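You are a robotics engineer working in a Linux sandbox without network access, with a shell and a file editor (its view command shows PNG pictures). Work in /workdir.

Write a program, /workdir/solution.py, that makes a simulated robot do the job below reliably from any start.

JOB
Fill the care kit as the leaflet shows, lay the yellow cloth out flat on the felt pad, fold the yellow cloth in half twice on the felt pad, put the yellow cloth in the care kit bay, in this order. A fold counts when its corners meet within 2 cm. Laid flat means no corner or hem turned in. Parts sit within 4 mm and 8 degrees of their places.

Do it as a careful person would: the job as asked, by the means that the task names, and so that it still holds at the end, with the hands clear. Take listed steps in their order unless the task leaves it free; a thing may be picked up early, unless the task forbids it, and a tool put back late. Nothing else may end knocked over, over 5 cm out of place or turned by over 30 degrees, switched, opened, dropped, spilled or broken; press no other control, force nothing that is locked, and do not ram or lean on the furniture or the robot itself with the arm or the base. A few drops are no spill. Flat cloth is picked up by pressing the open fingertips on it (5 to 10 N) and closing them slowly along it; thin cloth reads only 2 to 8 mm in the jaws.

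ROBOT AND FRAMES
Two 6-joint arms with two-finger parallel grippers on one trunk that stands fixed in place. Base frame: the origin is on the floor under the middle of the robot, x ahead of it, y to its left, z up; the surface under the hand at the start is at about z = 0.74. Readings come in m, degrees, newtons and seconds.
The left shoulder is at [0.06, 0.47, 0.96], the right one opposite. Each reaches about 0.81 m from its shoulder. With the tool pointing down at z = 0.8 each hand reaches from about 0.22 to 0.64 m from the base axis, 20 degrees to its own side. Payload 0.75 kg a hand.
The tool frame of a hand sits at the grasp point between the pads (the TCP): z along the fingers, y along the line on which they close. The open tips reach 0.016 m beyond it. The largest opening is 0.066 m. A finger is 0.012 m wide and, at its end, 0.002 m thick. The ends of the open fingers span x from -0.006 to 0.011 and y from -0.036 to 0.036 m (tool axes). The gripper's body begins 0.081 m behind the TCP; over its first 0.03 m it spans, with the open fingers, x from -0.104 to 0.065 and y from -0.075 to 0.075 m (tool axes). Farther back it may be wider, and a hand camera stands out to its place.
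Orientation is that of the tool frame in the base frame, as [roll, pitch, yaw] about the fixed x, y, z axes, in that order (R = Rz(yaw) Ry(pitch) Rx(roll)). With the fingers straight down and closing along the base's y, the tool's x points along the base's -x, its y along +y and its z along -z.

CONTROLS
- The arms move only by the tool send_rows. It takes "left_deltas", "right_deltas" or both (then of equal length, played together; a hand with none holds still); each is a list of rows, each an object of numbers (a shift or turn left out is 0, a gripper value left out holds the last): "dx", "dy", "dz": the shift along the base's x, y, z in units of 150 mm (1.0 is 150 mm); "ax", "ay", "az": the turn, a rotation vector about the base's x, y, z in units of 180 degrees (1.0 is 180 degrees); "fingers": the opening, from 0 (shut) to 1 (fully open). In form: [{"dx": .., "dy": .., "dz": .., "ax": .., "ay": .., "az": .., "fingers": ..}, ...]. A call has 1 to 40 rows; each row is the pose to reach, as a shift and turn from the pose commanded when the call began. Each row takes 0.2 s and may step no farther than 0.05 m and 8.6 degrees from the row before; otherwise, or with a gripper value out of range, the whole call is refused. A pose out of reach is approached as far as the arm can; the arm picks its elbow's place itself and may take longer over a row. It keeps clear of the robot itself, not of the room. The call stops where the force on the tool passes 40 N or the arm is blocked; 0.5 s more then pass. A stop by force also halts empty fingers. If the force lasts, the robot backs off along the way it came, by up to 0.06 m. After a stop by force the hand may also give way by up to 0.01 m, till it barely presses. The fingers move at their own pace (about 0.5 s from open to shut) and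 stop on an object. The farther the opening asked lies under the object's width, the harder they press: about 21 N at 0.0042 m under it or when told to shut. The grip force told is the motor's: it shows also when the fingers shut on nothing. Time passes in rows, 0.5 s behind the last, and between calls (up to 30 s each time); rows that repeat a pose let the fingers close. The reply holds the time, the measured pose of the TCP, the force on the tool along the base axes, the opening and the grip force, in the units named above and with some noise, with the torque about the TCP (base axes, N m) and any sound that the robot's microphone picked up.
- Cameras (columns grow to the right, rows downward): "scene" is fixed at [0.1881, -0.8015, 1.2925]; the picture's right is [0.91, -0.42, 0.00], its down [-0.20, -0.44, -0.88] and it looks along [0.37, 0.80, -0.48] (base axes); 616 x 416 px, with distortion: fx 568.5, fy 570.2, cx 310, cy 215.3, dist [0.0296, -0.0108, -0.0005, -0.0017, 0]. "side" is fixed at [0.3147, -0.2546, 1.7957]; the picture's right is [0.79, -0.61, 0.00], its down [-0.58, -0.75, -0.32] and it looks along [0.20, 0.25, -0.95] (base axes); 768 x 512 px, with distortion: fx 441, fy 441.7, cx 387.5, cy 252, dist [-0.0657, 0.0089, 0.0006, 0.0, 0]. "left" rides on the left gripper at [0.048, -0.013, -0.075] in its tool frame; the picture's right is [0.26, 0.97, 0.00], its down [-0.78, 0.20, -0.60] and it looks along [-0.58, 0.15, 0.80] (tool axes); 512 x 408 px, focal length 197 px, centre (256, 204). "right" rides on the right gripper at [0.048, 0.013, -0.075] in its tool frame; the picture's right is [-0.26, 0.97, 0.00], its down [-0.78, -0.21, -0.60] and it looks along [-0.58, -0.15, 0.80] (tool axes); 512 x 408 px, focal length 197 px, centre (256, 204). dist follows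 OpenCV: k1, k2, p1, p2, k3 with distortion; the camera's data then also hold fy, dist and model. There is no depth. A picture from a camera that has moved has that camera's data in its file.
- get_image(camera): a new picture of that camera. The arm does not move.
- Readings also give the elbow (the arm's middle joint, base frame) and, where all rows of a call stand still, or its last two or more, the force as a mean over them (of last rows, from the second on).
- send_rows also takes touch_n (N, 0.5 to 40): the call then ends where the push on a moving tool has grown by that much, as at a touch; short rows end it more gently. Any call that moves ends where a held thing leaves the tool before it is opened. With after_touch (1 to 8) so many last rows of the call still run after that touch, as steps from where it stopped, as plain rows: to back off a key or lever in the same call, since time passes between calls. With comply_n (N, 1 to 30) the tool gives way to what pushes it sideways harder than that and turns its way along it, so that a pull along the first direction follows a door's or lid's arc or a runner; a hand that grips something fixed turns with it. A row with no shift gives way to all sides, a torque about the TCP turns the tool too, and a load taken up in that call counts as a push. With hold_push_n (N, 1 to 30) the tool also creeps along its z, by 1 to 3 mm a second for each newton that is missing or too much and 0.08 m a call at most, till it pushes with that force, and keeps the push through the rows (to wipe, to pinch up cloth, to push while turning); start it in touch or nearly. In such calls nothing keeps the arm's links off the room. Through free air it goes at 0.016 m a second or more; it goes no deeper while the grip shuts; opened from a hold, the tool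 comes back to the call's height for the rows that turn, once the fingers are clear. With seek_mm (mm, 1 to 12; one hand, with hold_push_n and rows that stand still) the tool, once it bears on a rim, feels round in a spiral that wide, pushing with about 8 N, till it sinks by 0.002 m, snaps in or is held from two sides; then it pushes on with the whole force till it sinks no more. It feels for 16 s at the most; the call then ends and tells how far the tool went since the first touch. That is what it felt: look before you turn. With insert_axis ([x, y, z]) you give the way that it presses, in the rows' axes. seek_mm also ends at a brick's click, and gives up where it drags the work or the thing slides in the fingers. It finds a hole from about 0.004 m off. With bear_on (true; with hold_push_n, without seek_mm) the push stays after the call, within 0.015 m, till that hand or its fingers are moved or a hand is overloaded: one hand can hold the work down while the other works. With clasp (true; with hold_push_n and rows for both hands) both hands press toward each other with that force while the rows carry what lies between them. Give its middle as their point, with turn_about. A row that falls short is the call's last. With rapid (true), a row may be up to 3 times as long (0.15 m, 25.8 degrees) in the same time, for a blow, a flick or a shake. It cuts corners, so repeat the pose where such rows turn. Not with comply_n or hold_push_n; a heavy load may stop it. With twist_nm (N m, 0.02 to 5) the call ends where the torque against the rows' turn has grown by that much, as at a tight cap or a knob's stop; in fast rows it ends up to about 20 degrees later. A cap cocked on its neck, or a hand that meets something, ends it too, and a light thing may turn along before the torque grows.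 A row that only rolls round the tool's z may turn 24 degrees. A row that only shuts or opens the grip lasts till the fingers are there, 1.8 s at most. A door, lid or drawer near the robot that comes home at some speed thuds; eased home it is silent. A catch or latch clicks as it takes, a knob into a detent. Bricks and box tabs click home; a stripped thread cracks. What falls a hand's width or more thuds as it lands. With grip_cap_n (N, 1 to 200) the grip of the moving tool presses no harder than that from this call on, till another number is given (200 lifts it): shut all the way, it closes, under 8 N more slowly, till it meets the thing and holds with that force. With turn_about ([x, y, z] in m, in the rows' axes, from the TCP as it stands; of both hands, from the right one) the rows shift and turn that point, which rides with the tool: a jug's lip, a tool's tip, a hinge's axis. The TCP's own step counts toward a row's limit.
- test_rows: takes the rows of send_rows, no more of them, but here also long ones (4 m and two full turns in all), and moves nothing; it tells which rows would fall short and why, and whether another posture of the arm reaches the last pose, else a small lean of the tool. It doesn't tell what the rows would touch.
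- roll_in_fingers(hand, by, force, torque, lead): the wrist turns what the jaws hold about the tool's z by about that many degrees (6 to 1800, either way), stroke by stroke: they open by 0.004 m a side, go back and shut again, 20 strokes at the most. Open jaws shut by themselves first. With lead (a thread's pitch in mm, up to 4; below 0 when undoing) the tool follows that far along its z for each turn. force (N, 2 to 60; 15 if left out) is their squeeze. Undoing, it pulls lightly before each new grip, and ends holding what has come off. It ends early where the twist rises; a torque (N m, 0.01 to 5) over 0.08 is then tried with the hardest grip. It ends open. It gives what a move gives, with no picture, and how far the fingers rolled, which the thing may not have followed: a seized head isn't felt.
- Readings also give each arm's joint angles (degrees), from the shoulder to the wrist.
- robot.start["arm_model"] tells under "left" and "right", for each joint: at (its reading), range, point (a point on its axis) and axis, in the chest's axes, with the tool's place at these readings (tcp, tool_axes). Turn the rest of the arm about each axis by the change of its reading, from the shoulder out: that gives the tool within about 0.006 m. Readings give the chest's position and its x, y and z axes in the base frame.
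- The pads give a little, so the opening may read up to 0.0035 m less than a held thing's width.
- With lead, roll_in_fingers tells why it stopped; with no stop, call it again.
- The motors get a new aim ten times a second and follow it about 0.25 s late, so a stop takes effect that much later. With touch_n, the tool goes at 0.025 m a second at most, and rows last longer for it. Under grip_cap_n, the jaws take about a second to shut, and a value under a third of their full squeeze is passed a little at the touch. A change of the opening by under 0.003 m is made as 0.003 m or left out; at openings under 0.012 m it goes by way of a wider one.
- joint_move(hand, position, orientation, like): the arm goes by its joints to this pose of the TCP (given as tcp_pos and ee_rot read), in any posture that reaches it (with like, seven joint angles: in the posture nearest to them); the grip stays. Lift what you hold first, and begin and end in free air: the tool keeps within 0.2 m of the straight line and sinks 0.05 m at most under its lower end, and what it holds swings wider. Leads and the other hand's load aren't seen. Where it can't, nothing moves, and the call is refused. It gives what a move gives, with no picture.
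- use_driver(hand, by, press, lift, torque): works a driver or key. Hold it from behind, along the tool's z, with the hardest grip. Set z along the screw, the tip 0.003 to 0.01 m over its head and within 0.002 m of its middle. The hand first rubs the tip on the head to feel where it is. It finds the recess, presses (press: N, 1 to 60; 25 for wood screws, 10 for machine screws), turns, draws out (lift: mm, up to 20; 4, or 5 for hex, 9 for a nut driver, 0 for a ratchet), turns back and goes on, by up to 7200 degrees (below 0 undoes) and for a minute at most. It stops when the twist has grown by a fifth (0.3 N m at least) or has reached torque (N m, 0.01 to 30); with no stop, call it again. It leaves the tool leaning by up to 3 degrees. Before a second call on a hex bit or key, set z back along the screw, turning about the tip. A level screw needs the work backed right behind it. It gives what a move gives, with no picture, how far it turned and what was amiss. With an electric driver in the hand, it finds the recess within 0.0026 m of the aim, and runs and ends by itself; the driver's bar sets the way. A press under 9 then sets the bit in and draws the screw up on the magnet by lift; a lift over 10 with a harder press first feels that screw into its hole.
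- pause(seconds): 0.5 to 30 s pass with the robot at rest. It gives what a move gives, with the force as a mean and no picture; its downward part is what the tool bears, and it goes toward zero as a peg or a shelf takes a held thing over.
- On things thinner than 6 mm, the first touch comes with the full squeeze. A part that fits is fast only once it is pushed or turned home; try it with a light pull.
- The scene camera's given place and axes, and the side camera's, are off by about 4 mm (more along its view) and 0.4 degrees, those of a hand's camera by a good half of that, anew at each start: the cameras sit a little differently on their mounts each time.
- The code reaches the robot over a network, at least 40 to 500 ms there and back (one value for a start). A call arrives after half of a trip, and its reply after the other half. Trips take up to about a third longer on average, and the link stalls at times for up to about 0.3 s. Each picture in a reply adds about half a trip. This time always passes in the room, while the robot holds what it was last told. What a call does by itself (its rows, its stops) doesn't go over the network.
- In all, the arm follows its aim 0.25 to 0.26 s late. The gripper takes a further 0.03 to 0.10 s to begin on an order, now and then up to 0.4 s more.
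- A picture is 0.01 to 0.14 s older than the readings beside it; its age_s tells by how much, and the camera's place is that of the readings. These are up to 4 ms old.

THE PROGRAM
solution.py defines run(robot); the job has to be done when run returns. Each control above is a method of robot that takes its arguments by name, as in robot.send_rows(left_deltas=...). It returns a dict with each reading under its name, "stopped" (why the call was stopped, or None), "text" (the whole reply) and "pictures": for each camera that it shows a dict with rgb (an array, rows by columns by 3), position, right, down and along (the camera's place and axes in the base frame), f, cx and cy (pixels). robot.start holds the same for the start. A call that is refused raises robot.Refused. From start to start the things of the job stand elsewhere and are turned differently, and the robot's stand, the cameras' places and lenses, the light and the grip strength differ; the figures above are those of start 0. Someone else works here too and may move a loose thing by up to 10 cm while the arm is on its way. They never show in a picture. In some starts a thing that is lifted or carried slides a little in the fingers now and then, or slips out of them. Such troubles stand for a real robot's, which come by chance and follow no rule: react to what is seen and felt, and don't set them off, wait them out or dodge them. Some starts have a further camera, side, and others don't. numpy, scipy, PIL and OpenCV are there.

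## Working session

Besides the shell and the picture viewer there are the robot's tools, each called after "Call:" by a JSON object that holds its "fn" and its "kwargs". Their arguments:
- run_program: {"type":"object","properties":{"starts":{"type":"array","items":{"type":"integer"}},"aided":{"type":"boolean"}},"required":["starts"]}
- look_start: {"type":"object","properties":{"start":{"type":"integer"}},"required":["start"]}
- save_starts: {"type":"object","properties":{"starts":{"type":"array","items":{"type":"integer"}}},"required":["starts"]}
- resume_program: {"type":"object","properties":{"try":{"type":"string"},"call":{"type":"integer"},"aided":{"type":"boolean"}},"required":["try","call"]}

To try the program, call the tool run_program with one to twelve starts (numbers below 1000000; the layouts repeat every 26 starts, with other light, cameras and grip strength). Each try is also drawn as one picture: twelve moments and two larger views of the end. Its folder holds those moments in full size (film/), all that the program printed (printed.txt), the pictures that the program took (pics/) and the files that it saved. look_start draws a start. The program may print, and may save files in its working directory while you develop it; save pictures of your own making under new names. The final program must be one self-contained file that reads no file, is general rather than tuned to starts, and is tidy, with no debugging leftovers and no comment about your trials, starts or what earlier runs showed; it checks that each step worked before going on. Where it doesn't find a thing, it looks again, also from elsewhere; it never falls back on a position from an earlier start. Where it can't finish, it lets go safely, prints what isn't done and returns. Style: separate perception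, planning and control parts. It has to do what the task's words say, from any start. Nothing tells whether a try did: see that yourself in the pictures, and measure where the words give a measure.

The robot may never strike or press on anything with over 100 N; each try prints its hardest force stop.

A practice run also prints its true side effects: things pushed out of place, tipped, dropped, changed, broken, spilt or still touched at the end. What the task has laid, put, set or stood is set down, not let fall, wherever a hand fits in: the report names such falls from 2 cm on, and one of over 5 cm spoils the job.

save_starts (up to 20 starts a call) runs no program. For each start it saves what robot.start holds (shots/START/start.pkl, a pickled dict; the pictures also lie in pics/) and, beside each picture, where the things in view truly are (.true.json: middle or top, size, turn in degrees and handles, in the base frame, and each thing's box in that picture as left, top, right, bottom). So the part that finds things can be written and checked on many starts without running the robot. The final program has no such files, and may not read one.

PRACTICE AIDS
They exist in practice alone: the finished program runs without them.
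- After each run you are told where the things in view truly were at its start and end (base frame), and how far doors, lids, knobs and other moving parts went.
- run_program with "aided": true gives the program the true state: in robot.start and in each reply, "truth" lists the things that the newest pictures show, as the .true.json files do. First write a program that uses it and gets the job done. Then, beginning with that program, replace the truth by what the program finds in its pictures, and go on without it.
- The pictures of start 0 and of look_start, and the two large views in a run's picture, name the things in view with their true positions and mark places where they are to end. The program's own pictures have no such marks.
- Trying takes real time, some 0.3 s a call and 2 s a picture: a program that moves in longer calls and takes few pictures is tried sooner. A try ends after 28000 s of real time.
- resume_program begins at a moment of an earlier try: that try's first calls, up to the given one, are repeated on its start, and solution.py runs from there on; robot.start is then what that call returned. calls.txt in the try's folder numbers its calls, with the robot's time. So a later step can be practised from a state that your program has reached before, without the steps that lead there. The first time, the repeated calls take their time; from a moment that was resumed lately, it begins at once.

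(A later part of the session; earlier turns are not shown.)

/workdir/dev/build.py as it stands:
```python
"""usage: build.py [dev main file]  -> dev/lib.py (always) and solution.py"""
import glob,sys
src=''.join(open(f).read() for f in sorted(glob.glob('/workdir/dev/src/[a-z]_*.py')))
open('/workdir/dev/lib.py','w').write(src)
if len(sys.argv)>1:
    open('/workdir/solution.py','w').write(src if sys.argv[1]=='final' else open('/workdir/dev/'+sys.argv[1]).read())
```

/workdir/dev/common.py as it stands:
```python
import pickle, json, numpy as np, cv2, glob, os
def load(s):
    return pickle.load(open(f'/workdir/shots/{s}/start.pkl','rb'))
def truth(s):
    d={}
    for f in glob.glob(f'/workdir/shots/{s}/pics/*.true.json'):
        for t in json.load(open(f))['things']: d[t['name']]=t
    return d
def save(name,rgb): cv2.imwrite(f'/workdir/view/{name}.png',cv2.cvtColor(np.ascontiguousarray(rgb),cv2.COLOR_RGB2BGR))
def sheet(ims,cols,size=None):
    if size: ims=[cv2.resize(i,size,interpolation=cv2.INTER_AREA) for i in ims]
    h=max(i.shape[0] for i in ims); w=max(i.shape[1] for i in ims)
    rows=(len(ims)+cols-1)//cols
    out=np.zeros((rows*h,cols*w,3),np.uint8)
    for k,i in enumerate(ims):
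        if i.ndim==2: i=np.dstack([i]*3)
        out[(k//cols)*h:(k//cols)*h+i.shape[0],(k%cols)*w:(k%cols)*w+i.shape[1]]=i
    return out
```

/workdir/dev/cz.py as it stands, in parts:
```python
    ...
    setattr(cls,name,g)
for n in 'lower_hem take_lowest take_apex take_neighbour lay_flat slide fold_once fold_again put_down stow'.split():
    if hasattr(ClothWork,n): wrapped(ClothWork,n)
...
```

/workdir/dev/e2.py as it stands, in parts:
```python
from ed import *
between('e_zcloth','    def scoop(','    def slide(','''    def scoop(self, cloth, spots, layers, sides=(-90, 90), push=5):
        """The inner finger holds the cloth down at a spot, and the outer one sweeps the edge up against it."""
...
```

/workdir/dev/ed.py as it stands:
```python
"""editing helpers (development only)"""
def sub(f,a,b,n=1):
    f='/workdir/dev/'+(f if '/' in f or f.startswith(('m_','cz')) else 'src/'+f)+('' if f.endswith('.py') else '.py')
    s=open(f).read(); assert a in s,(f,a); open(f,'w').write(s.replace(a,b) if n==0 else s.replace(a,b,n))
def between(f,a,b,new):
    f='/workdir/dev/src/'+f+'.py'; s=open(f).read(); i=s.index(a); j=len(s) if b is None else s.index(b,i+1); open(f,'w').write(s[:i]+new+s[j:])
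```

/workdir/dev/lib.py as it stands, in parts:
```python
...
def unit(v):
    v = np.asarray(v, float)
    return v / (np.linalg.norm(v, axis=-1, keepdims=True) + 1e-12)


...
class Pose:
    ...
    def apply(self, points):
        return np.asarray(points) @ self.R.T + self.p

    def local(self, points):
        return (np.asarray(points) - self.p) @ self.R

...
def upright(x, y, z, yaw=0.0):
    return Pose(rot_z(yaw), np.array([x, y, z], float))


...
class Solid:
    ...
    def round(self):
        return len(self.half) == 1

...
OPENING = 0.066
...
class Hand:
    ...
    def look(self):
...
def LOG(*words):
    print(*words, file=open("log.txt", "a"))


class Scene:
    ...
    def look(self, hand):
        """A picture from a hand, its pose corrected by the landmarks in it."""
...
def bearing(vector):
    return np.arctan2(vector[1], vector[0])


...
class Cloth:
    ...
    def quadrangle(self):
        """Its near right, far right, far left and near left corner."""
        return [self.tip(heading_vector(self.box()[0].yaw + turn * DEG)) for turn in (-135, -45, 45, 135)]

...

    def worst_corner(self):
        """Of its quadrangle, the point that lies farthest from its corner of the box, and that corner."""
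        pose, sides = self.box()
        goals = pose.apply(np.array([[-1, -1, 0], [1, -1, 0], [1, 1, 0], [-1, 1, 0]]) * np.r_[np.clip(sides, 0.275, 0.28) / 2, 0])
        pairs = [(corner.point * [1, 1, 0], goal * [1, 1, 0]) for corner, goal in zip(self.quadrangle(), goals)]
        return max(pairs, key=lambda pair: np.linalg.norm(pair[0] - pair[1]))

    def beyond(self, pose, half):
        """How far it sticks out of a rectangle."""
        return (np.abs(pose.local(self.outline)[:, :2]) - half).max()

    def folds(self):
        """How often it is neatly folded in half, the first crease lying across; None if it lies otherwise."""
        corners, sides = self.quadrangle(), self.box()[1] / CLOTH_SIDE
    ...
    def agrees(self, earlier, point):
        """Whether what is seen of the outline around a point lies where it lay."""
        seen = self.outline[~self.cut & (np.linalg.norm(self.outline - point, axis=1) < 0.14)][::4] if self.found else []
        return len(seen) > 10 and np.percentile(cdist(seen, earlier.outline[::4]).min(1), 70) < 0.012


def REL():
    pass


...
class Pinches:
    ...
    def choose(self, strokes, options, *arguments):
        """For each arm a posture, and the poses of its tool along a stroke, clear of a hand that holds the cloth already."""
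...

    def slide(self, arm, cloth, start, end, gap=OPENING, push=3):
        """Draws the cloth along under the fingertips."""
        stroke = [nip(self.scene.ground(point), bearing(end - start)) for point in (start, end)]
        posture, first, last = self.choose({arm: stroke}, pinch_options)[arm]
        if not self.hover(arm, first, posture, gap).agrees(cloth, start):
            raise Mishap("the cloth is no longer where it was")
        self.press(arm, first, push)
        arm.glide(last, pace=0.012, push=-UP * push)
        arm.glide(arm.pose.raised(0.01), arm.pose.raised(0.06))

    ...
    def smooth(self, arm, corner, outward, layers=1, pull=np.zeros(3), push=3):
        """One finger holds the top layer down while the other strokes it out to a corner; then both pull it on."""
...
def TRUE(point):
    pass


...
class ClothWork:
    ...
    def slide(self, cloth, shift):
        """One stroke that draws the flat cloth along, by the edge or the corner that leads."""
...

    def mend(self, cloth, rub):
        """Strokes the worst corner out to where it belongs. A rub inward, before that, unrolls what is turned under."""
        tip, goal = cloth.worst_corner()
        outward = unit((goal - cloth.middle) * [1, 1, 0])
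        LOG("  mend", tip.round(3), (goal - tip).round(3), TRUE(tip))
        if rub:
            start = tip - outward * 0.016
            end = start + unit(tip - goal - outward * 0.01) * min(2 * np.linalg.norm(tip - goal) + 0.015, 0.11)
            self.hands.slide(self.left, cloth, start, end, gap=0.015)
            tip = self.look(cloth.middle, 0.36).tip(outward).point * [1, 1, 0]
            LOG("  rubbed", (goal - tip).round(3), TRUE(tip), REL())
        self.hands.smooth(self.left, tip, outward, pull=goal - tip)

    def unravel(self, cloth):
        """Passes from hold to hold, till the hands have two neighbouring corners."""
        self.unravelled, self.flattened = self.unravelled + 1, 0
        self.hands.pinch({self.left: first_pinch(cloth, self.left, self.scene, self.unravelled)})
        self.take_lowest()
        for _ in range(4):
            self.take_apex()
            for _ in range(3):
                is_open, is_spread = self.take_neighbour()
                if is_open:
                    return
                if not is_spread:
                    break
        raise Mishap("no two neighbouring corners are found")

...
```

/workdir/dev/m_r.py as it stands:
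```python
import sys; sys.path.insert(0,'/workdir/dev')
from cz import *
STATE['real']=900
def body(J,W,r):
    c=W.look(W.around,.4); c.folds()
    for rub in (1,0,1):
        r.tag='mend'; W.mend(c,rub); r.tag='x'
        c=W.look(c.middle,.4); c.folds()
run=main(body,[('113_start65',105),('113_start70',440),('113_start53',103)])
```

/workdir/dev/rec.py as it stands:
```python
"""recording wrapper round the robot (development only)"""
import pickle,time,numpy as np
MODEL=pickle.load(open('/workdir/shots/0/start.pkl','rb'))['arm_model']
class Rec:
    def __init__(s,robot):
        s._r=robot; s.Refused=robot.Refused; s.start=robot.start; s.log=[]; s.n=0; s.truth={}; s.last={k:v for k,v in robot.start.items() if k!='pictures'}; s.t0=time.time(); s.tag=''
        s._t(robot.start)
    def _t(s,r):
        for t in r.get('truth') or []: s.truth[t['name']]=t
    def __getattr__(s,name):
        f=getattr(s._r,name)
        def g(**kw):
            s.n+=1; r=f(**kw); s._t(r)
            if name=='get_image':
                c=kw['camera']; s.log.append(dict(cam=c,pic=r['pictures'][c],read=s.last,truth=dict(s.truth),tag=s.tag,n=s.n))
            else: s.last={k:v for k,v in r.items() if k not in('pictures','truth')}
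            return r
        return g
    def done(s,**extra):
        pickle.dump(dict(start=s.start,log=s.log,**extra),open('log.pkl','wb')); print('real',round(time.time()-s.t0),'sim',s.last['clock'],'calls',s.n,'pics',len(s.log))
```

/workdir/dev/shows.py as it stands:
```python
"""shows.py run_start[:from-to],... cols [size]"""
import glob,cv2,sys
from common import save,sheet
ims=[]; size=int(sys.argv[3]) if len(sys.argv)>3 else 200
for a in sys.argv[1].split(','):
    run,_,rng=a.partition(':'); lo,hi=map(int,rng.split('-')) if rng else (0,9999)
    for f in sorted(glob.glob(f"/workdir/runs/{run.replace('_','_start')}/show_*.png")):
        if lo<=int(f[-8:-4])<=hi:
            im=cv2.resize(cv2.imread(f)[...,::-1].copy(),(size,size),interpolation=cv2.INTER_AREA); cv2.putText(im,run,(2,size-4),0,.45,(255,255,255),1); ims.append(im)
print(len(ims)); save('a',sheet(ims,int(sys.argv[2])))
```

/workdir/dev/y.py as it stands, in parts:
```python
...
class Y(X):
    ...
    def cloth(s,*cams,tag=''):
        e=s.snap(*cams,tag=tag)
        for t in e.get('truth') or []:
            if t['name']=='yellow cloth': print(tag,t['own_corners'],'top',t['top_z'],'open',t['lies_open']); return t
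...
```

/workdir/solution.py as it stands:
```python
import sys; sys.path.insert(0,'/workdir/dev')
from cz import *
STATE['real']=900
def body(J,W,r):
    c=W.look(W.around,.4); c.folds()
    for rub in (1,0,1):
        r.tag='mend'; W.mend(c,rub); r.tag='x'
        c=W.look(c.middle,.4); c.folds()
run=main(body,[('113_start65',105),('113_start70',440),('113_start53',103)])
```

```bash
cd /workdir/dev; cat > e.py <<'EOF'
from ed import *
sub('c_sight',"(np.linalg.norm(self.outline - point, axis=1) < 0.14)","(np.hypot(*(self.outline - point).T[:2]) < 0.14)")
EOF
PYTHONPATH=. python e.py; sed -i "s/^for n in 'lower_hem /for n in 'mend lower_hem /" cz.py; python build.py m_r.py
```

```text
(no output)
```

Call:
{"fn": "resume_program", "kwargs": {"try": "113_start65", "call": 105, "aided": true}}

```text
start 65: the program ran to its end; ended at 233 s after 14 calls; force stops 1, the hardest at 40 N; side effects: none; picture: runs/134_start65/film.png
truly, at the start (base frame, m): care kit tray middle [0.561, -0.123, 0.753], turned -91.0 degrees; small oil bottle middle [0.792, -0.271, 0.783], turned -71.0 degrees; beeswax tin middle [0.707, -0.3, 0.752], turned -73.0 degrees; round wax dauber middle [0.603, -0.283, 0.776], turned -112.0 degrees; cork rubbing block middle [0.562, -0.363, 0.756], turned -119.0 degrees; cream filler stick middle [0.415, -0.337, 0.774], turned -74.0 degrees; orange filler stick middle [0.441, -0.277, 0.774], turned -74.0 degrees; red filler stick middle [0.455, -0.325, 0.774], turned -74.0 degrees; black filler stick middle [0.401, -0.289, 0.774], turned -74.0 degrees; yellow cloth middle [0.59, 0.24, 0.763], its own corners [[0.555, 0.229, 0.744], [0.61, 0.159, 0.744], [0.53, 0.21, 0.769], [0.662, 0.332, 0.748]], 20% lying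 open; felt pad top [0.605, 0.215, 0.743], turned -90.0 degrees; care kit bay top [0.507, -0.122, 0.746], turned -91.0 degrees; orange pocket tape middle [0.298, -1.11, 0.753], turned -90.0 degrees
truly, at the end (base frame, m): care kit tray middle [0.561, -0.123, 0.753], turned -91.0 degrees; small oil bottle middle [0.792, -0.271, 0.783], turned -71.0 degrees; beeswax tin middle [0.707, -0.3, 0.752], turned -73.0 degrees; round wax dauber middle [0.603, -0.283, 0.776], turned -112.0 degrees; cork rubbing block middle [0.562, -0.363, 0.756], turned -119.0 degrees; cream filler stick middle [0.415, -0.337, 0.774], turned -74.0 degrees; orange filler stick middle [0.441, -0.277, 0.774], turned -74.0 degrees; red filler stick middle [0.455, -0.325, 0.774], turned -74.0 degrees; black filler stick middle [0.401, -0.289, 0.774], turned -74.0 degrees; yellow cloth middle [0.48, 0.15, 0.746], its own corners [[0.602, 0.006, 0.75], [0.612, 0.229, 0.746], [0.358, 0.301, 0.745], [0.34, 0.026, 0.741]], 92% lying open; felt pad top [0.605, 0.215, 0.743], turned -90.0 degrees; care kit bay top [0.507, -0.122, 0.746], turned -91.0 degrees; leaflet middle [0.911, 0.087, 0.873], turned -88.0 degrees; wax stick block middle [0.428, -0.307, 0.749], turned -74.0 degrees
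e "/workdir/dev/lib.py", line 2001, in follow
    self._send(aims, [gap] * len(aims))
    ~~~~~~~~~~^^^^^^^^^^^^^^^^^^^^^^^^^
  File "/workdir/dev/lib.py", line 1988, in _send
    perform({self: aims}, gaps)
    ~~~~~~~^^^^^^^^^^^^^^^^^^^^
  File "/workdir/dev/lib.py", line 2061, in perform
    raise Interrupted(stopped)
lib.Interrupted: stopped in row 6 (left hand): the force on the tool passed its limit at 40 N (the readings are from after the stop); the commanded pose is now the measured one

real 23 sim 233.1 calls 119 pics 3
```

```bash
cd /workdir/dev; d=$(ls -d ../runs/* | tail -1); echo $d; cut -c1-330 $d/log.txt; n=$(basename $d | sed 's/_start/_/'); PYTHONPATH=.:$PYTHONPATH python shows.py $n:0-900 3 400
```

```text
../runs/134_start65
shape 0.921 [299. 278.] [270, 225, 299, 276] 0.87 [0.5, 0.6, 1.6, 0.5] [[3, -4], [10, -7], [40, -8], [5, -4]] (0.92, [[0, 0, 0], [10, 223, -4], [-244, 295, -5], [-262, 20, -9]], [223, 263, 264, 276, 339, 383])
[112] t=220 mend
  mend [0.652 0.221 0.   ] [-0.003  0.055  0.   ] [40, -8, -746]
  choose 6.4 [[25.0, 66.0, 46.0, 40.0, 44.0, -69.0]]
   reg left tray r0 sup 0.66 n 47 chi 1.2
  STOPPED stopped in row 6 (left hand): the force on the tool passed its limit a
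ck 119
1
```

View /workdir/view/a.png

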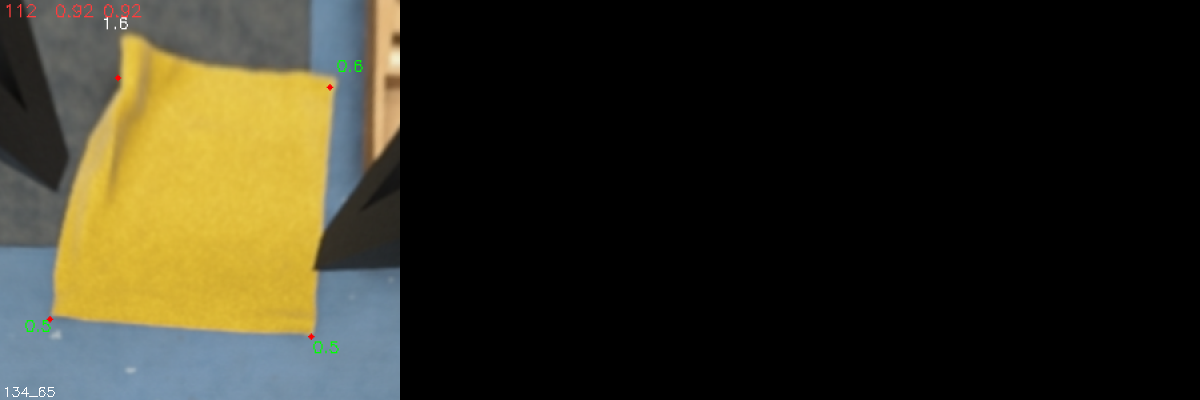

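```bash
cd /workdir/runs/134_start65; ls; tail -12 calls.txt | cut -c1-260; cat ../../dev/rec.py | head -70
```

```text
calls.txt
ck_119.pkl
film
film.png
log.pkl
log.txt
pics
printed.txt
show_0112.png
solution.py
108 215.3 s send_rows
109 215.6 s get_image
110 218.4 s joint_move
111 219.6 s send_rows
112 219.9 s get_image
113 224.2 s joint_move
114 225.8 s send_rows
115 226.0 s get_image
116 228.6 s send_rows
117 229.8 s send_rows
118 231.8 s send_rows
119 233.1 s pause
"""recording wrapper round the robot (development only)"""
import pickle,time,numpy as np
MODEL=pickle.load(open('/workdir/shots/0/start.pkl','rb'))['arm_model']
class Rec:
    def __init__(s,robot):
        s._r=robot; s.Refused=robot.Refused; s.start=robot.start; s.log=[]; s.n=0; s.truth={}; s.last={k:v for k,v in robot.start.items() if k!='pictures'}; s.t0=time.time(); s.tag=''
        s._t(robot.start)
    def _t(s,r):
        for t in r.get('truth') or []: s.truth[t['name']]=t
    def __getattr__(s,name):
        f=getattr(s._r,name)
        def g(**kw):
            s.n+=1; r=f(**kw); s._t(r)
            if name=='get_image':
                c=kw['camera']; s.log.append(dict(cam=c,pic=r['pictures'][c],read=s.last,truth=dict(s.truth),tag=s.tag,n=s.n))
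            else: s.last={k:v for k,v in r.items() if k not in('pictures','truth')}
            return r
        return g
    def done(s,**extra):
        pickle.dump(dict(start=s.start,log=s.log,**extra),open('log.pkl','wb')); print('real',round(time.time()-s.t0),'sim',s.last['clock'],'calls',s.n,'pics',len(s.log))
```

View /workdir/runs/134_start65/film.png

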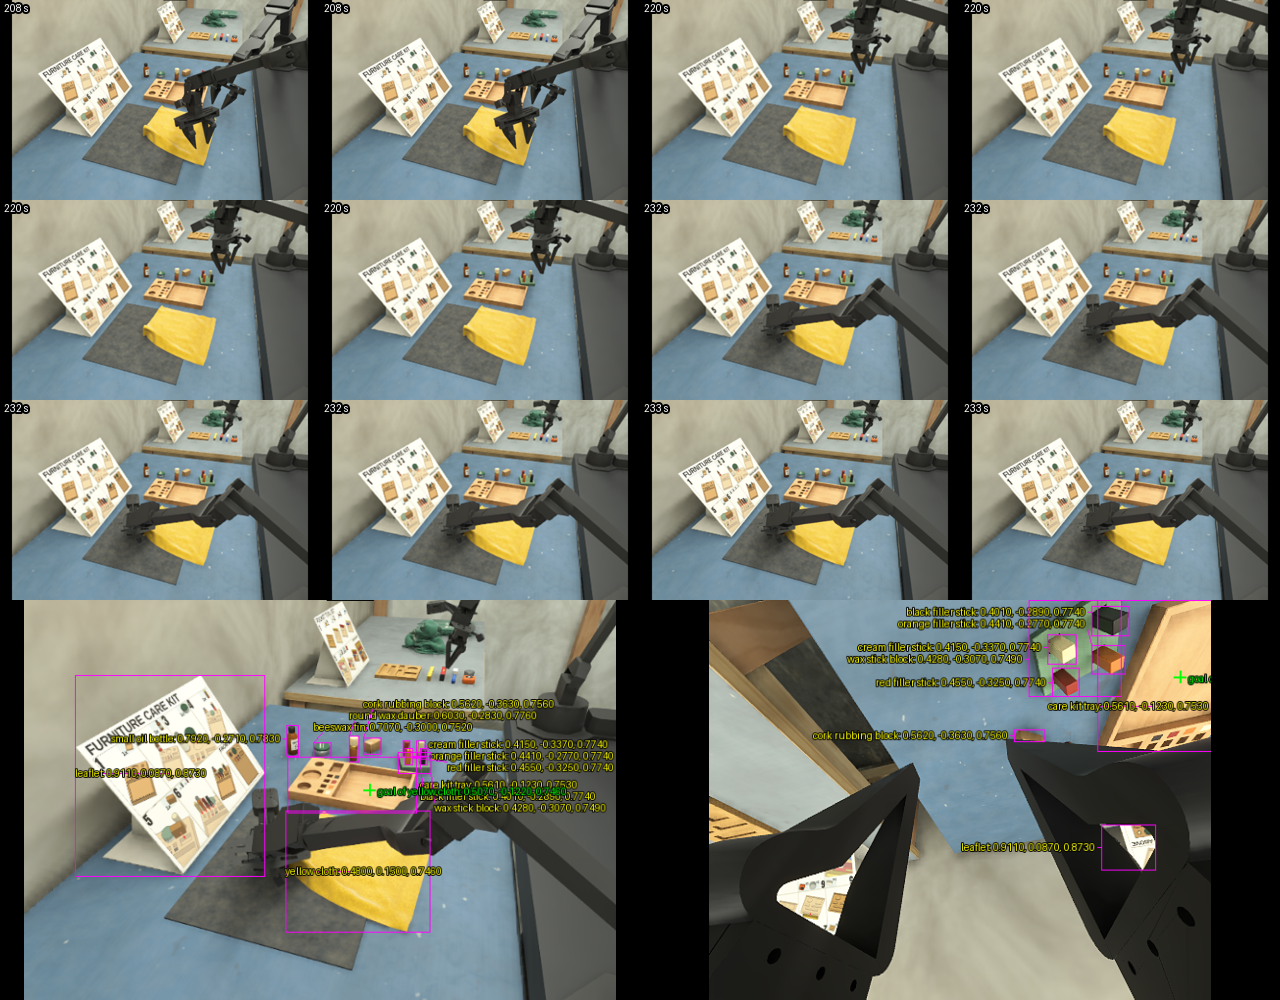

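```bash
cd /workdir/dev; cat > e.py <<'EOF'
from ed import *
between('c_sight',"    def worst_corner(self):","    def beyond(",'''    def worst_corner(self):
        """Where the corner of its quadrangle that lies farthest from its place belongs, going by the other three.

        The axes of that pose run along the hems, outward."""
        points = np.array([corner.point for corner in self.quadrangle()])
        hems = np.linalg.norm(points - np.roll(points, 1, 0), axis=1)
        diagonals = np.linalg.norm(points - np.roll(points, 2, 0), axis=1)
        faults = np.abs(hems - 0.276) + np.abs(np.roll(hems, -1) - 0.276) + np.abs(diagonals - 0.39)
        tip, before, opposite, after = np.roll(points, -np.argmax(faults), 0)
        yaw = bearing(unit(before - opposite) + unit(after - opposite)) - np.pi / 4
        return tip, upright(*(before + after - opposite), yaw)

''')
between('g_cloth',"    def mend(self, cloth, rub):","    def unravel(",'''    def mend(self, cloth, rub):
        """Strokes the worst corner out to where it belongs. A rub inward, before that, unrolls what is turned under."""
        tip, goal = cloth.worst_corner()
        outward, lack = goal.R @ unit(np.array([1.0, 1, 0])), np.clip(-goal.local(tip), 0, [0.06, 0.06, 0])
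        LOG("  mend", tip.round(3), lack.round(3), TRUE(tip))
        if rub:
            start = goal.apply(-1.6 * lack - [0.035, 0.035, 0])
            end = start - goal.R @ unit(lack + [0.004, 0.004, 0]) * min(2 * np.linalg.norm(lack) + 0.015, 0.11)
            self.hands.slide(self.left, cloth, start, end, gap=0.015, in_file=True)
            tip = self.look(cloth.middle, 0.36).tip(outward).point
            LOG("  rubbed", (goal.p - tip).round(3), TRUE(tip), REL())
        self.hands.smooth(self.left, tip, outward, pull=(goal.p - tip) * [1, 1, 0])

''')
sub('e_zcloth','''    def slide(self, arm, cloth, start, end, gap=OPENING, push=3):
        """Draws the cloth along under the fingertips."""''','''    def slide(self, arm, cloth, start, end, gap=OPENING, push=3, in_file=False):
        """Draws the cloth along under the fingertips, which go side by side or in file."""''')
sub('e_zcloth',"self.choose({arm: stroke}, pinch_options)[arm]","(self.choose({arm: stroke}, scoop_options, 0) if in_file else self.choose({arm: stroke}, pinch_options))[arm]")
EOF
PYTHONPATH=. python e.py; python build.py m_r.py; grep -n "^def upright" -A4 lib.py
```

```text
100:def upright(x, y, z, yaw=0.0):
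101-    return Pose(rot_z(yaw), np.array([x, y, z], float))
102-
103-
104-def freedom(pose, turns=(), shifts=(), pivot=None):
```

Call:
{"fn": "resume_program", "kwargs": {"try": "113_start65", "call": 105, "aided": true}}

```text
start 65: the program ran to its end; ended at 344 s after 81 calls; force stops 0; side effects: none; picture: runs/135_start65/film.png
truly, at the start (base frame, m): care kit tray middle [0.561, -0.123, 0.753], turned -91.0 degrees; small oil bottle middle [0.792, -0.271, 0.783], turned -71.0 degrees; beeswax tin middle [0.707, -0.3, 0.752], turned -73.0 degrees; round wax dauber middle [0.603, -0.283, 0.776], turned -112.0 degrees; cork rubbing block middle [0.562, -0.363, 0.756], turned -119.0 degrees; cream filler stick middle [0.415, -0.337, 0.774], turned -74.0 degrees; orange filler stick middle [0.441, -0.277, 0.774], turned -74.0 degrees; red filler stick middle [0.455, -0.325, 0.774], turned -74.0 degrees; black filler stick middle [0.401, -0.289, 0.774], turned -74.0 degrees; yellow cloth middle [0.59, 0.24, 0.763], its own corners [[0.555, 0.229, 0.744], [0.61, 0.159, 0.744], [0.53, 0.21, 0.769], [0.662, 0.332, 0.748]], 20% lying open; felt pad top [0.605, 0.215, 0.743], turned -90.0 degrees; care kit bay top [0.507, -0.122, 0.746], turned -91.0 degrees; orange pocket tape middle [0.298, -1.11, 0.753], turned -90.0 degrees
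truly, at the end (base frame, m): care kit tray middle [0.561, -0.123, 0.753], turned -91.0 degrees; small oil bottle middle [0.792, -0.271, 0.783], turned -71.0 degrees; beeswax tin middle [0.707, -0.3, 0.752], turned -73.0 degrees; round wax dauber middle [0.603, -0.283, 0.776], turned -112.0 degrees; cork rubbing block middle [0.562, -0.363, 0.756], turned -119.0 degrees; cream filler stick middle [0.415, -0.337, 0.774], turned -74.0 degrees; orange filler stick middle [0.441, -0.277, 0.774], turned -74.0 degrees; red filler stick middle [0.455, -0.325, 0.774], turned -74.0 degrees; black filler stick middle [0.401, -0.289, 0.774], turned -74.0 degrees; yellow cloth middle [0.496, 0.148, 0.745], its own corners [[0.618, 0.013, 0.75], [0.625, 0.261, 0.752], [0.392, 0.304, 0.743], [0.349, 0.03, 0.741]], 90% lying open; felt pad top [0.605, 0.215, 0.743], turned -90.0 degrees; care kit bay top [0.507, -0.122, 0.746], turned -91.0 degrees; wax stick block middle [0.428, -0.307, 0.749], turned -74.0 degrees
real 193 sim 343.6 calls 186 pics 20
```

```bash
cd /workdir/dev; d=$(ls -d ../runs/* | tail -1); echo $d; cut -c1-330 $d/log.txt; n=$(basename $d | sed 's/_start/_/'); PYTHONPATH=.:$PYTHONPATH python shows.py $n:0-900 3 400
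```

```text
../runs/135_start65
shape 0.92 [299. 278.] [270, 225, 298, 274] 0.87 [0.5, 0.5, 1.6, 0.5] [[3, -3], [10, -6], [40, -8], [5, -5]] (0.92, [[0, 0, 0], [10, 223, -4], [-244, 295, -5], [-262, 20, -9]], [223, 263, 264, 276, 339, 383])
[112] t=219 mend
  mend [0.652 0.221 0.74 ] [0.    0.051 0.   ] [40, -8, -6]
  choose 1.3 [[44.0, 65.0, 43.0, -19.0, 52.0, 44.0]]
   reg left tray r0 sup 0.74 n 50 chi 0.0
  rubbed [-0.015  0.111  0.   ] [10, -4, -11] (0.83, [[0, 0, 0], [49, 192, -2], [-161, 313, -5], [-256, 57, -12]], [198, 242, 263, 273, 334, 352])
  choose 1.0 [[25.0, 65.0, 43.0, 13.0, 51.0, -31.0]]
  pic [620.0, 136.0, 748.0] [[587, -26, 753], [645, 160, 750], [426, 287, 748], [331, 31, 741]] 0.0621
   reg left tray r0 sup 0.79 n 232 chi 0.4
shape 0.85 [276. 281.] [275, 280, 206, 273] 0.86 [0.4, 0.4, 0.4, 0.4] [[3, -3], [8, -4], [12, 1], [3, -3]] (0.86, [[0, 0, 0], [-10, 274, 1], [-207, 283, -3], [-269, 17, -10]], [197, 270, 273, 274, 351, 365])
[144] t=274 mend
  mend [0.413 0.291 0.74 ] [0.012 0.06  0.   ] [3, -3, -8]
  choose 0.2 [[28.0, 39.0, 93.0, 3.0, 49.0, 70.0]]
  pic [437.0, 265.0, 746.0] [[617, 11, 751], [607, 285, 751], [413, 296, 745], [348, 28, 741]] 0.0622
shape 0.937 [275. 279.] [273, 279, 258, 273] 0.96 [0.6, 0.4, 0.5, 0.3] [[3, -4], [9, -6], [11, -1], [4, -3]] (0.94, [[0, 0, 0], [-6, 274, 0], [-257, 281, -8], [-267, 10, -10]], [251, 267, 271, 274, 371, 381])
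[156] t=295 mend
  mend [0.622 0.284 0.74 ] [0.015 0.    0.   ] [11, -1, -11]
  choose 0.1 [[24.0, 58.0, 54.0, 0.0, 68.0, -57.0]]
   reg left tray r0 sup 0.72 n 83 chi 0.4
   reg left tray r0 sup 0.78 n 123 chi 0.2
  rubbed [ 0.06  -0.004  0.   ] [8, -1, -9] (0.87, [[0, 0, 0], [-52, 263, -1], [-260, 272, -7], [-270, 0, -9]], [208, 268, 270, 272, 342, 376])
  choose 0.0 [[21.0, 63.0, 44.0, 2.0, 70.0, -27.0]]
  pic [551.0, 257.0, 746.0] [[619, 20, 751], [564, 282, 750], [359, 292, 743], [350, 20, 741]] 0.0621
   reg left tray r0 sup 0.78 n 125 chi 0.2
   reg left tray r0 sup 0.79 n 239 chi 0.6
shape 0.894 [276. 278.] [274, 250, 244, 277] 0.91 [0.4, 0.4, 0.7, 0.4] [[3, -4], [8, -4], [11, -2], [3, -4]] (0.9, [[0, 0, 0], [7, 248, 2], [-226, 291, -7], [-269, 17, -9]], [237, 248, 270, 277, 360, 369])
ck 186
6
```

View /workdir/view/a.png

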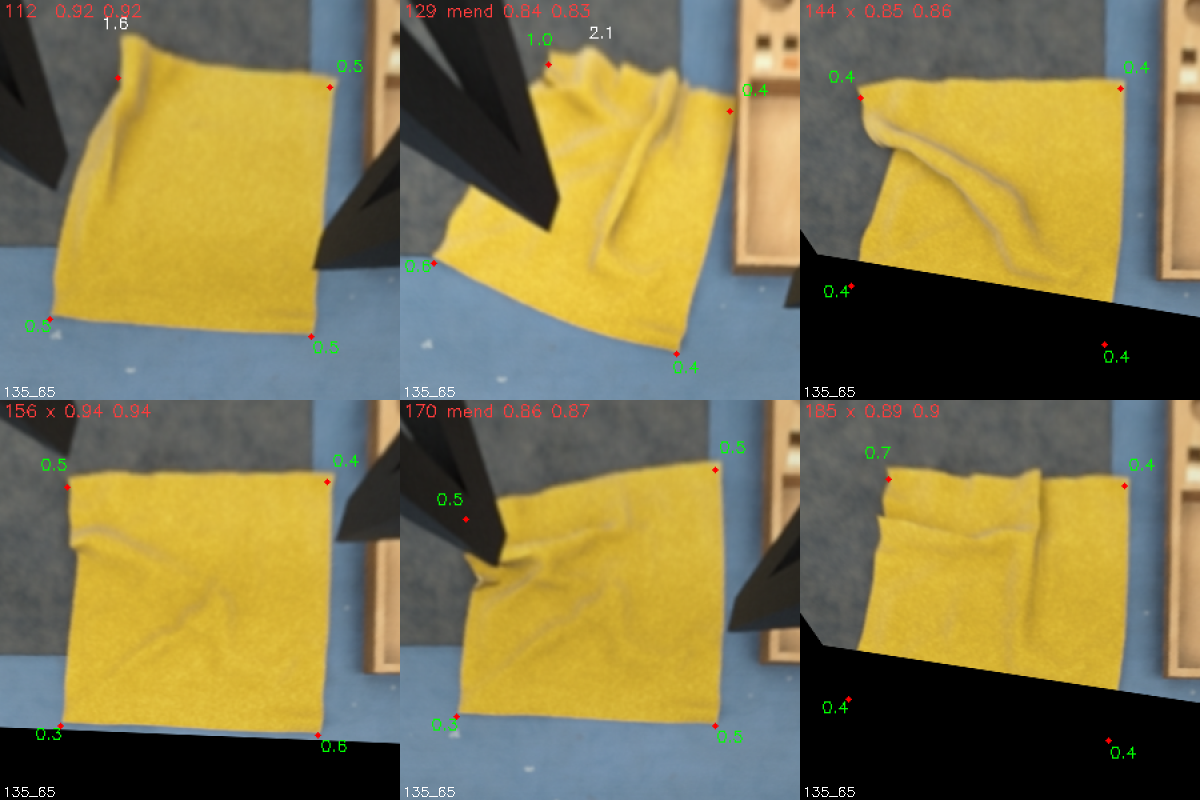

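```bash
cd /workdir/runs; grep -h "^shape 0.9\|^shape 1.0" 11[0-3]_*/log.txt 10[0-9]_*/log.txt | sed -E 's/\[\[0, 0, 0\].*\]\], /  /' | sort | cut -c1-190 | awk 'NR%2==0' | head -70
```

```text
shape 0.903 [280. 276.] [254, 271, 260, 268] 0.92 [0.3, 0.6, 1.6, 0.4] [[-4, 5], [2, 1], [1, 16], [-1, 3]] (0.91,   [249, 256, 259, 270, 356, 375])
shape 0.906 [283. 274.] [275, 220, 283, 272] 0.91 [0.6, 0.7, 1.2, 0.5] [[-4, 2], [3, -1], [52, -13], [-2, -1]] (0.92,   [227, 238, 268, 275, 321, 386])
shape 0.916 [279. 278.] [269, 279, 243, 275] 0.92 [0.4, 0.5, 0.5, 1.5] [[1, 2], [2, 3], [5, 5], [6, 12]] (0.93,   [244, 265, 268, 277, 364, 381])
shape 0.921 [276. 279.] [267, 248, 268, 275] 0.94 [0.5, 0.5, 0.5, 0.8] [[1, -6], [2, -6], [8, 18], [1, -1]] (0.93,   [225, 262, 266, 270, 342, 379])
shape 0.921 [282. 275.] [253, 264, 281, 269] 0.93 [0.3, 0.5, 0.6, 0.3] [[-4, 6], [1, -1], [8, 12], [-3, 5]] (0.94,   [248, 250, 270, 271, 364, 371])
shape 0.927 [280. 278.] [254, 249, 257, 272] 0.93 [0.3, 1.0, inf, 0.4] [[-4, 3], [5, 0], [-4, 23], [-2, 3]] (0.94,   [227, 246, 261, 272, 348, 362])
shape 0.931 [282. 277.] [274, 224, 284, 274] 0.93 [0.4, 0.8, 2.2, 0.5] [[-4, 2], [0, 0], [40, -32], [-3, 0]] (0.95,   [238, 259, 270, 275, 350, 386])
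shape 0.932 [282. 276.] [274, 231, 275, 272] 0.94 [0.4, 0.7, inf, 0.4] [[-4, 3], [3, -1], [34, -26], [-3, 0]] (0.96,   [236, 257, 267, 275, 346, 384])
shape 0.933 [281. 277.] [254, 268, 277, 272] 0.94 [0.3, 0.6, 1.2, 0.3] (0.94,   [246, 264, 265, 271, 369, 371])
shape 0.937 [282. 277.] [273, 248, 270, 277] 0.94 [0.5, 0.8, 0.7, 0.8] [[3, -6], [3, -7], [10, 17], [1, -1]] (0.95,   [225, 262, 272, 272, 347, 381])
shape 0.938 [283. 276.] [272, 220, 279, 271] 0.94 [0.4, 0.7, 1.7, 0.4] [[0, 3], [10, 2], [53, 9], [-5, 4]] (0.94,   [215, 225, 262, 271, 300, 377])
shape 0.945 [278. 276.] [273, 269, 241, 271] 0.97 [0.2, 0.6, 2.3, 0.4] [[1, 4], [9, 2], [4, 34], [-5, 4]] (0.95,   [237, 238, 266, 272, 341, 373])
shape 0.946 [283. 279.] [261, 245, 283, 274] 0.94 [0.6, 1.1, 1.2, 0.4] [[0, -2], [-1, 2], [11, 8], [-1, 1]] (0.95,   [239, 262, 270, 272, 352, 385])
shape 0.948 [287. 275.] [276, 266, 237, 266] 0.94 [0.8, 0.9, 1.3, 0.4] [[-4, -2], [-1, 5], [28, 24], [-3, 2]] (0.94,   [209, 252, 262, 273, 313, 385])
shape 0.949 [279. 278.] [273, 255, 268, 271] 0.96 [0.5, 0.7, 0.8, 0.3] [[0, 1], [9, -5], [9, -5], [2, 0]] (0.95,   [255, 261, 264, 272, 369, 375])
shape 0.951 [282. 275.] [271, 253, 270, 272] 0.96 [0.5, 0.8, 0.7, 0.4] [[1, 1], [7, -2], [13, -2], [4, 1]] (0.94,   [253, 260, 264, 271, 366, 374])
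shape 0.954 [295. 277.] [280, 256, 277, 265] 0.92 [0.4, inf, 2.1, 0.6] [[3, -1], [16, -5], [13, -2], [1, 1]] (0.95,   [255, 264, 266, 268, 364, 381])
shape 0.956 [281. 276.] [269, 237, 279, 271] 0.96 [0.3, 0.6, 2.6, 0.4] [[1, 2], [8, 3], [29, -1], [-5, 2]] (0.97,   [239, 246, 263, 272, 342, 377])
shape 0.958 [276. 283.] [269, 278, 259, 268] 0.96 [0.8, 0.5, 0.8, 0.3] [[2, 0], [1, -6], [0, -3], [6, -2]] (0.97,   [265, 269, 270, 275, 379, 384])
shape 0.958 [281. 280.] [268, 263, 273, 273] 0.95 [0.6, 0.8, 1.4, 0.5] (0.97,   [256, 258, 268, 271, 356, 388])
shape 0.959 [280. 278.] [264, 274, 272, 269] 0.97 [0.4, 0.5, 0.4, 0.4] [[1, -4], [1, -7], [5, -7], [4, -7]] (0.97,   [264, 271, 271, 273, 379, 384])
shape 0.96 [278. 279.] [260, 270, 277, 264] 0.97 [0.4, 1.0, 0.8, 0.5] [[3, 3], [4, -4], [7, 1], [5, 1]] (0.97,   [259, 265, 267, 275, 371, 382])
shape 0.96 [281. 278.] [265, 268, 278, 273] 0.96 [0.4, 0.3, 0.6, 0.3] [[2, 0], [3, -4], [6, -7], [4, -2]] (0.98,   [264, 270, 274, 275, 377, 388])
shape 0.961 [280. 278.] [272, 260, 270, 271] 0.97 [0.4, 0.7, 0.9, 0.5] [[1, 0], [9, -5], [13, -3], [2, 1]] (0.97,   [259, 260, 264, 270, 368, 377])
shape 0.962 [284. 279.] [262, 269, 267, 274] 0.95 [0.4, 0.6, 0.8, 0.4] [[3, -4], [5, -2], [7, 0], [5, -3]] (0.97,   [261, 265, 267, 273, 369, 384])
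shape 0.963 [277. 279.] [276, 264, 276, 272] 0.98 [0.5, 0.8, 0.8, 0.4] [[-1, 2], [10, -3], [11, -3], [4, 2]] (0.97,   [264, 266, 268, 271, 376, 378])
shape 0.964 [282. 277.] [275, 278, 266, 272] 0.97 [1.1, 0.3, 0.6, 0.3] [[-1, -3], [2, -7], [3, -4], [4, 0]] (0.97,   [267, 268, 272, 275, 379, 386])
shape 0.965 [282. 277.] [275, 278, 266, 272] 0.97 [1.0, 0.3, 0.5, 0.3] [[-1, -3], [2, -7], [3, -4], [4, 0]] (0.97,   [267, 268, 272, 275, 379, 386])
shape 0.965 [282. 277.] [275, 278, 267, 272] 0.97 [1.0, 0.3, 0.7, 0.3] [[-1, -3], [2, -6], [3, -3], [4, 0]] (0.97,   [267, 268, 272, 275, 379, 386])
shape 0.965 [282. 278.] [275, 279, 266, 272] 0.96 [1.0, 0.4, 0.6, 0.3] [[-1, -3], [1, -6], [2, -2], [4, 0]] (0.97,   [267, 268, 272, 275, 379, 386])
shape 0.965 [283. 278.] [266, 256, 282, 271] 0.96 [0.3, 0.8, 1.0, 0.3] [[1, -1], [-1, -3], [13, -8], [4, -3]] (0.98,   [260, 268, 272, 272, 371, 387])
shape 0.966 [282. 278.] [274, 279, 266, 272] 0.96 [1.0, 0.4, 0.6, 0.3] [[0, -3], [1, -8], [3, -4], [4, 0]] (0.97,   [267, 268, 272, 275, 379, 386])
shape 0.966 [282. 278.] [275, 279, 266, 272] 0.96 [1.0, 0.4, 0.7, 0.2] [[-1, -3], [1, -7], [3, -3], [4, 1]] (0.97,   [267, 268, 272, 275, 379, 386])
shape 0.967 [282. 278.] [275, 279, 267, 272] 0.96 [1.0, 0.3, 0.6, 0.3] [[-1, -3], [1, -8], [3, -4], [4, 0]] (0.97,   [267, 268, 272, 275, 379, 386])
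shape 0.967 [283. 278.] [275, 280, 267, 272] 0.96 [1.1, 0.3, 0.6, 0.2] [[-1, -3], [1, -8], [3, -3], [4, 0]] (0.97,   [267, 268, 272, 275, 379, 386])
shape 0.967 [284. 276.] [267, 277, 270, 273] 0.97 [0.4, 0.8, 0.5, 0.3] [[-2, -4], [-2, -3], [0, 3], [-4, 1]] (0.98,   [266, 267, 268, 271, 378, 380])
shape 0.967 [287. 273.] [274, 262, 273, 269] 0.97 [0.6, 0.9, 1.0, 0.4] [[-2, -4], [-2, 5], [-1, 4], [-2, 2]] (0.96,   [263, 263, 272, 274, 375, 384])
shape 0.968 [280. 279.] [263, 273, 273, 271] 0.97 [inf, inf, inf, 0.3] [[20, -5], [12, -11], [4, -3], [6, -3]] (0.99,   [269, 269, 273, 275, 375, 392])
shape 0.968 [282. 279.] [283, 264, 274, 270] 0.97 [0.5, 0.7, 1.4, 0.5] [[-1, -1], [12, -7], [9, -7], [3, 4]] (0.97,   [265, 266, 267, 269, 376, 377])
shape 0.969 [280. 279.] [272, 275, 273, 271] 0.97 [0.5, 0.6, 0.5, 0.4] [[-1, 1], [-2, -1], [4, 2], [-1, 0]] (0.98,   [268, 272, 273, 273, 378, 390])
shape 0.969 [282. 276.] [270, 269, 272, 271] 0.98 [0.3, 1.0, 0.6, 0.3] [[-1, -1], [-3, 0], [-1, 2], [-3, -1]] (0.98,   [267, 270, 271, 272, 380, 383])
shape 0.97 [283. 279.] [268, 263, 283, 274] 0.96 [0.6, 0.5, 0.5, 0.3] (0.99,   [257, 266, 267, 273, 364, 388])
shape 0.97 [284. 278.] [272, 258, 283, 272] 0.96 [0.3, 0.7, 0.8, 0.2] [[1, -2], [4, -5], [18, -2], [4, -3]] (0.98,   [254, 269, 269, 273, 365, 388])
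shape 0.971 [280. 283.] [270, 258, 268, 272] 0.96 [0.6, 0.6, 1.6, 0.3] [[4, -2], [9, -7], [3, 0], [4, -4]] (0.98,   [251, 265, 270, 274, 366, 383])
shape 0.971 [284. 279.] [275, 279, 265, 272] 0.96 [1.0, 0.6, 0.6, 0.3] [[0, -4], [2, -8], [3, -4], [5, 0]] (0.97,   [267, 268, 272, 275, 379, 386])
shape 0.972 [283. 280.] [278, 264, 273, 277] 0.96 [0.4, 1.0, 0.7, 0.5] [[0, -1], [8, -5], [11, 0], [1, 1]] (0.96,   [258, 263, 269, 275, 376, 378])
shape 0.973 [285. 277.] [271, 272, 258, 275] 0.97 [0.6, 0.7, 0.8, 0.3] [[1, -6], [7, -3], [8, 6], [4, 0]] (0.96,   [255, 263, 265, 269, 360, 383])
shape 0.974 [281. 278.] [275, 277, 271, 271] 0.98 [0.4, 0.4, 0.4, 0.3] [[2, -6], [2, -8], [4, -8], [4, -3]] (0.98,   [268, 270, 274, 276, 384, 386])
shape 0.974 [282. 277.] [274, 276, 270, 271] 0.98 [0.4, 0.4, 0.3, 0.3] [[2, -6], [2, -8], [4, -8], [4, -3]] (0.98,   [268, 270, 274, 276, 384, 386])
shape 0.974 [282. 277.] [275, 276, 271, 271] 0.98 [0.4, 0.5, 0.4, 0.3] [[2, -6], [2, -8], [4, -8], [4, -4]] (0.98,   [268, 270, 274, 276, 384, 386])
shape 0.974 [284. 277.] [274, 265, 275, 272] 0.97 [0.6, 0.6, 0.5, 0.5] [[0, 0], [-1, -3], [6, 0], [0, -1]] (0.98,   [262, 270, 274, 275, 376, 388])
shape 0.975 [281. 278.] [275, 276, 271, 271] 0.98 [0.3, 0.4, 0.4, 0.3] [[2, -6], [2, -8], [4, -8], [4, -3]] (0.98,   [268, 270, 274, 276, 384, 386])
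shape 0.975 [281. 278.] [275, 277, 270, 271] 0.98 [0.3, 0.5, 0.3, 0.4] [[1, -6], [2, -8], [4, -8], [4, -3]] (0.98,   [268, 270, 274, 276, 384, 386])
shape 0.975 [281. 278.] [275, 277, 272, 271] 0.98 [0.4, 0.4, 0.4, 0.4] [[2, -6], [2, -8], [5, -8], [4, -3]] (0.98,   [268, 270, 274, 276, 384, 386])
shape 0.975 [282. 277.] [275, 276, 270, 270] 0.98 [0.4, 0.5, 0.3, 0.4] [[2, -6], [2, -8], [4, -9], [4, -3]] (0.98,   [268, 270, 274, 276, 384, 386])
shape 0.975 [282. 277.] [275, 276, 270, 271] 0.98 [0.3, 0.4, 0.4, 0.4] [[2, -6], [2, -8], [4, -9], [5, -3]] (0.98,   [268, 270, 274, 276, 384, 386])
shape 0.975 [282. 277.] [275, 276, 270, 271] 0.98 [0.4, 0.4, 0.3, 0.3] [[2, -6], [2, -8], [4, -9], [5, -3]] (0.98,   [268, 270, 274, 276, 384, 386])
shape 0.975 [282. 277.] [275, 276, 270, 271] 0.98 [0.4, 0.5, 0.3, 0.3] [[2, -6], [2, -8], [4, -8], [4, -3]] (0.98,   [268, 270, 274, 276, 384, 386])
shape 0.975 [282. 277.] [275, 276, 270, 271] 0.98 [0.4, 0.5, 0.4, 0.3] [[2, -6], [2, -8], [3, -9], [4, -3]] (0.98,   [268, 270, 274, 276, 384, 386])
shape 0.975 [282. 277.] [275, 276, 271, 270] 0.98 [0.4, 0.4, 0.3, 0.4] [[2, -6], [2, -8], [4, -9], [4, -3]] (0.98,   [268, 270, 274, 276, 384, 386])
shape 0.975 [282. 277.] [275, 276, 271, 271] 0.98 [0.3, 0.4, 0.3, 0.3] [[1, -7], [2, -8], [4, -8], [4, -4]] (0.98,   [268, 270, 274, 276, 384, 386])
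shape 0.975 [282. 277.] [275, 276, 271, 271] 0.98 [0.3, 0.4, 0.3, 0.4] [[1, -7], [2, -8], [4, -8], [4, -4]] (0.98,   [268, 270, 274, 276, 384, 386])
shape 0.975 [282. 277.] [275, 276, 271, 271] 0.98 [0.4, 0.4, 0.3, 0.3] [[2, -6], [2, -8], [4, -8], [4, -3]] (0.98,   [268, 270, 274, 276, 384, 386])
shape 0.975 [282. 277.] [275, 276, 271, 271] 0.98 [0.4, 0.4, 0.3, 0.3] [[2, -6], [2, -8], [4, -9], [4, -4]] (0.98,   [268, 270, 274, 276, 384, 386])
shape 0.975 [282. 277.] [275, 276, 271, 271] 0.98 [0.4, 0.4, 0.4, 0.3] [[2, -6], [2, -8], [4, -8], [4, -3]] (0.98,   [268, 270, 274, 276, 384, 386])
shape 0.975 [282. 277.] [275, 276, 271, 271] 0.98 [0.4, 0.5, 0.3, 0.3] [[2, -6], [2, -8], [4, -9], [4, -3]] (0.98,   [268, 270, 274, 276, 384, 386])
shape 0.975 [282. 277.] [275, 276, 271, 271] 0.98 [0.4, 0.5, 0.4, 0.3] [[2, -6], [2, -8], [4, -8], [4, -3]] (0.98,   [268, 270, 274, 276, 384, 386])
shape 0.975 [282. 277.] [275, 277, 270, 271] 0.98 [0.3, 0.4, 0.4, 0.4] [[2, -6], [2, -8], [4, -8], [4, -3]] (0.98,   [268, 270, 274, 276, 384, 386])
shape 0.975 [282. 277.] [275, 277, 271, 270] 0.98 [0.4, 0.4, 0.3, 0.4] [[2, -6], [2, -8], [4, -8], [4, -3]] (0.98,   [268, 270, 274, 276, 384, 386])
shape 0.975 [282. 277.] [275, 277, 271, 271] 0.98 [0.4, 0.4, 0.4, 0.3] [[2, -6], [2, -8], [5, -8], [5, -3]] (0.98,   [268, 270, 274, 276, 384, 386])
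```

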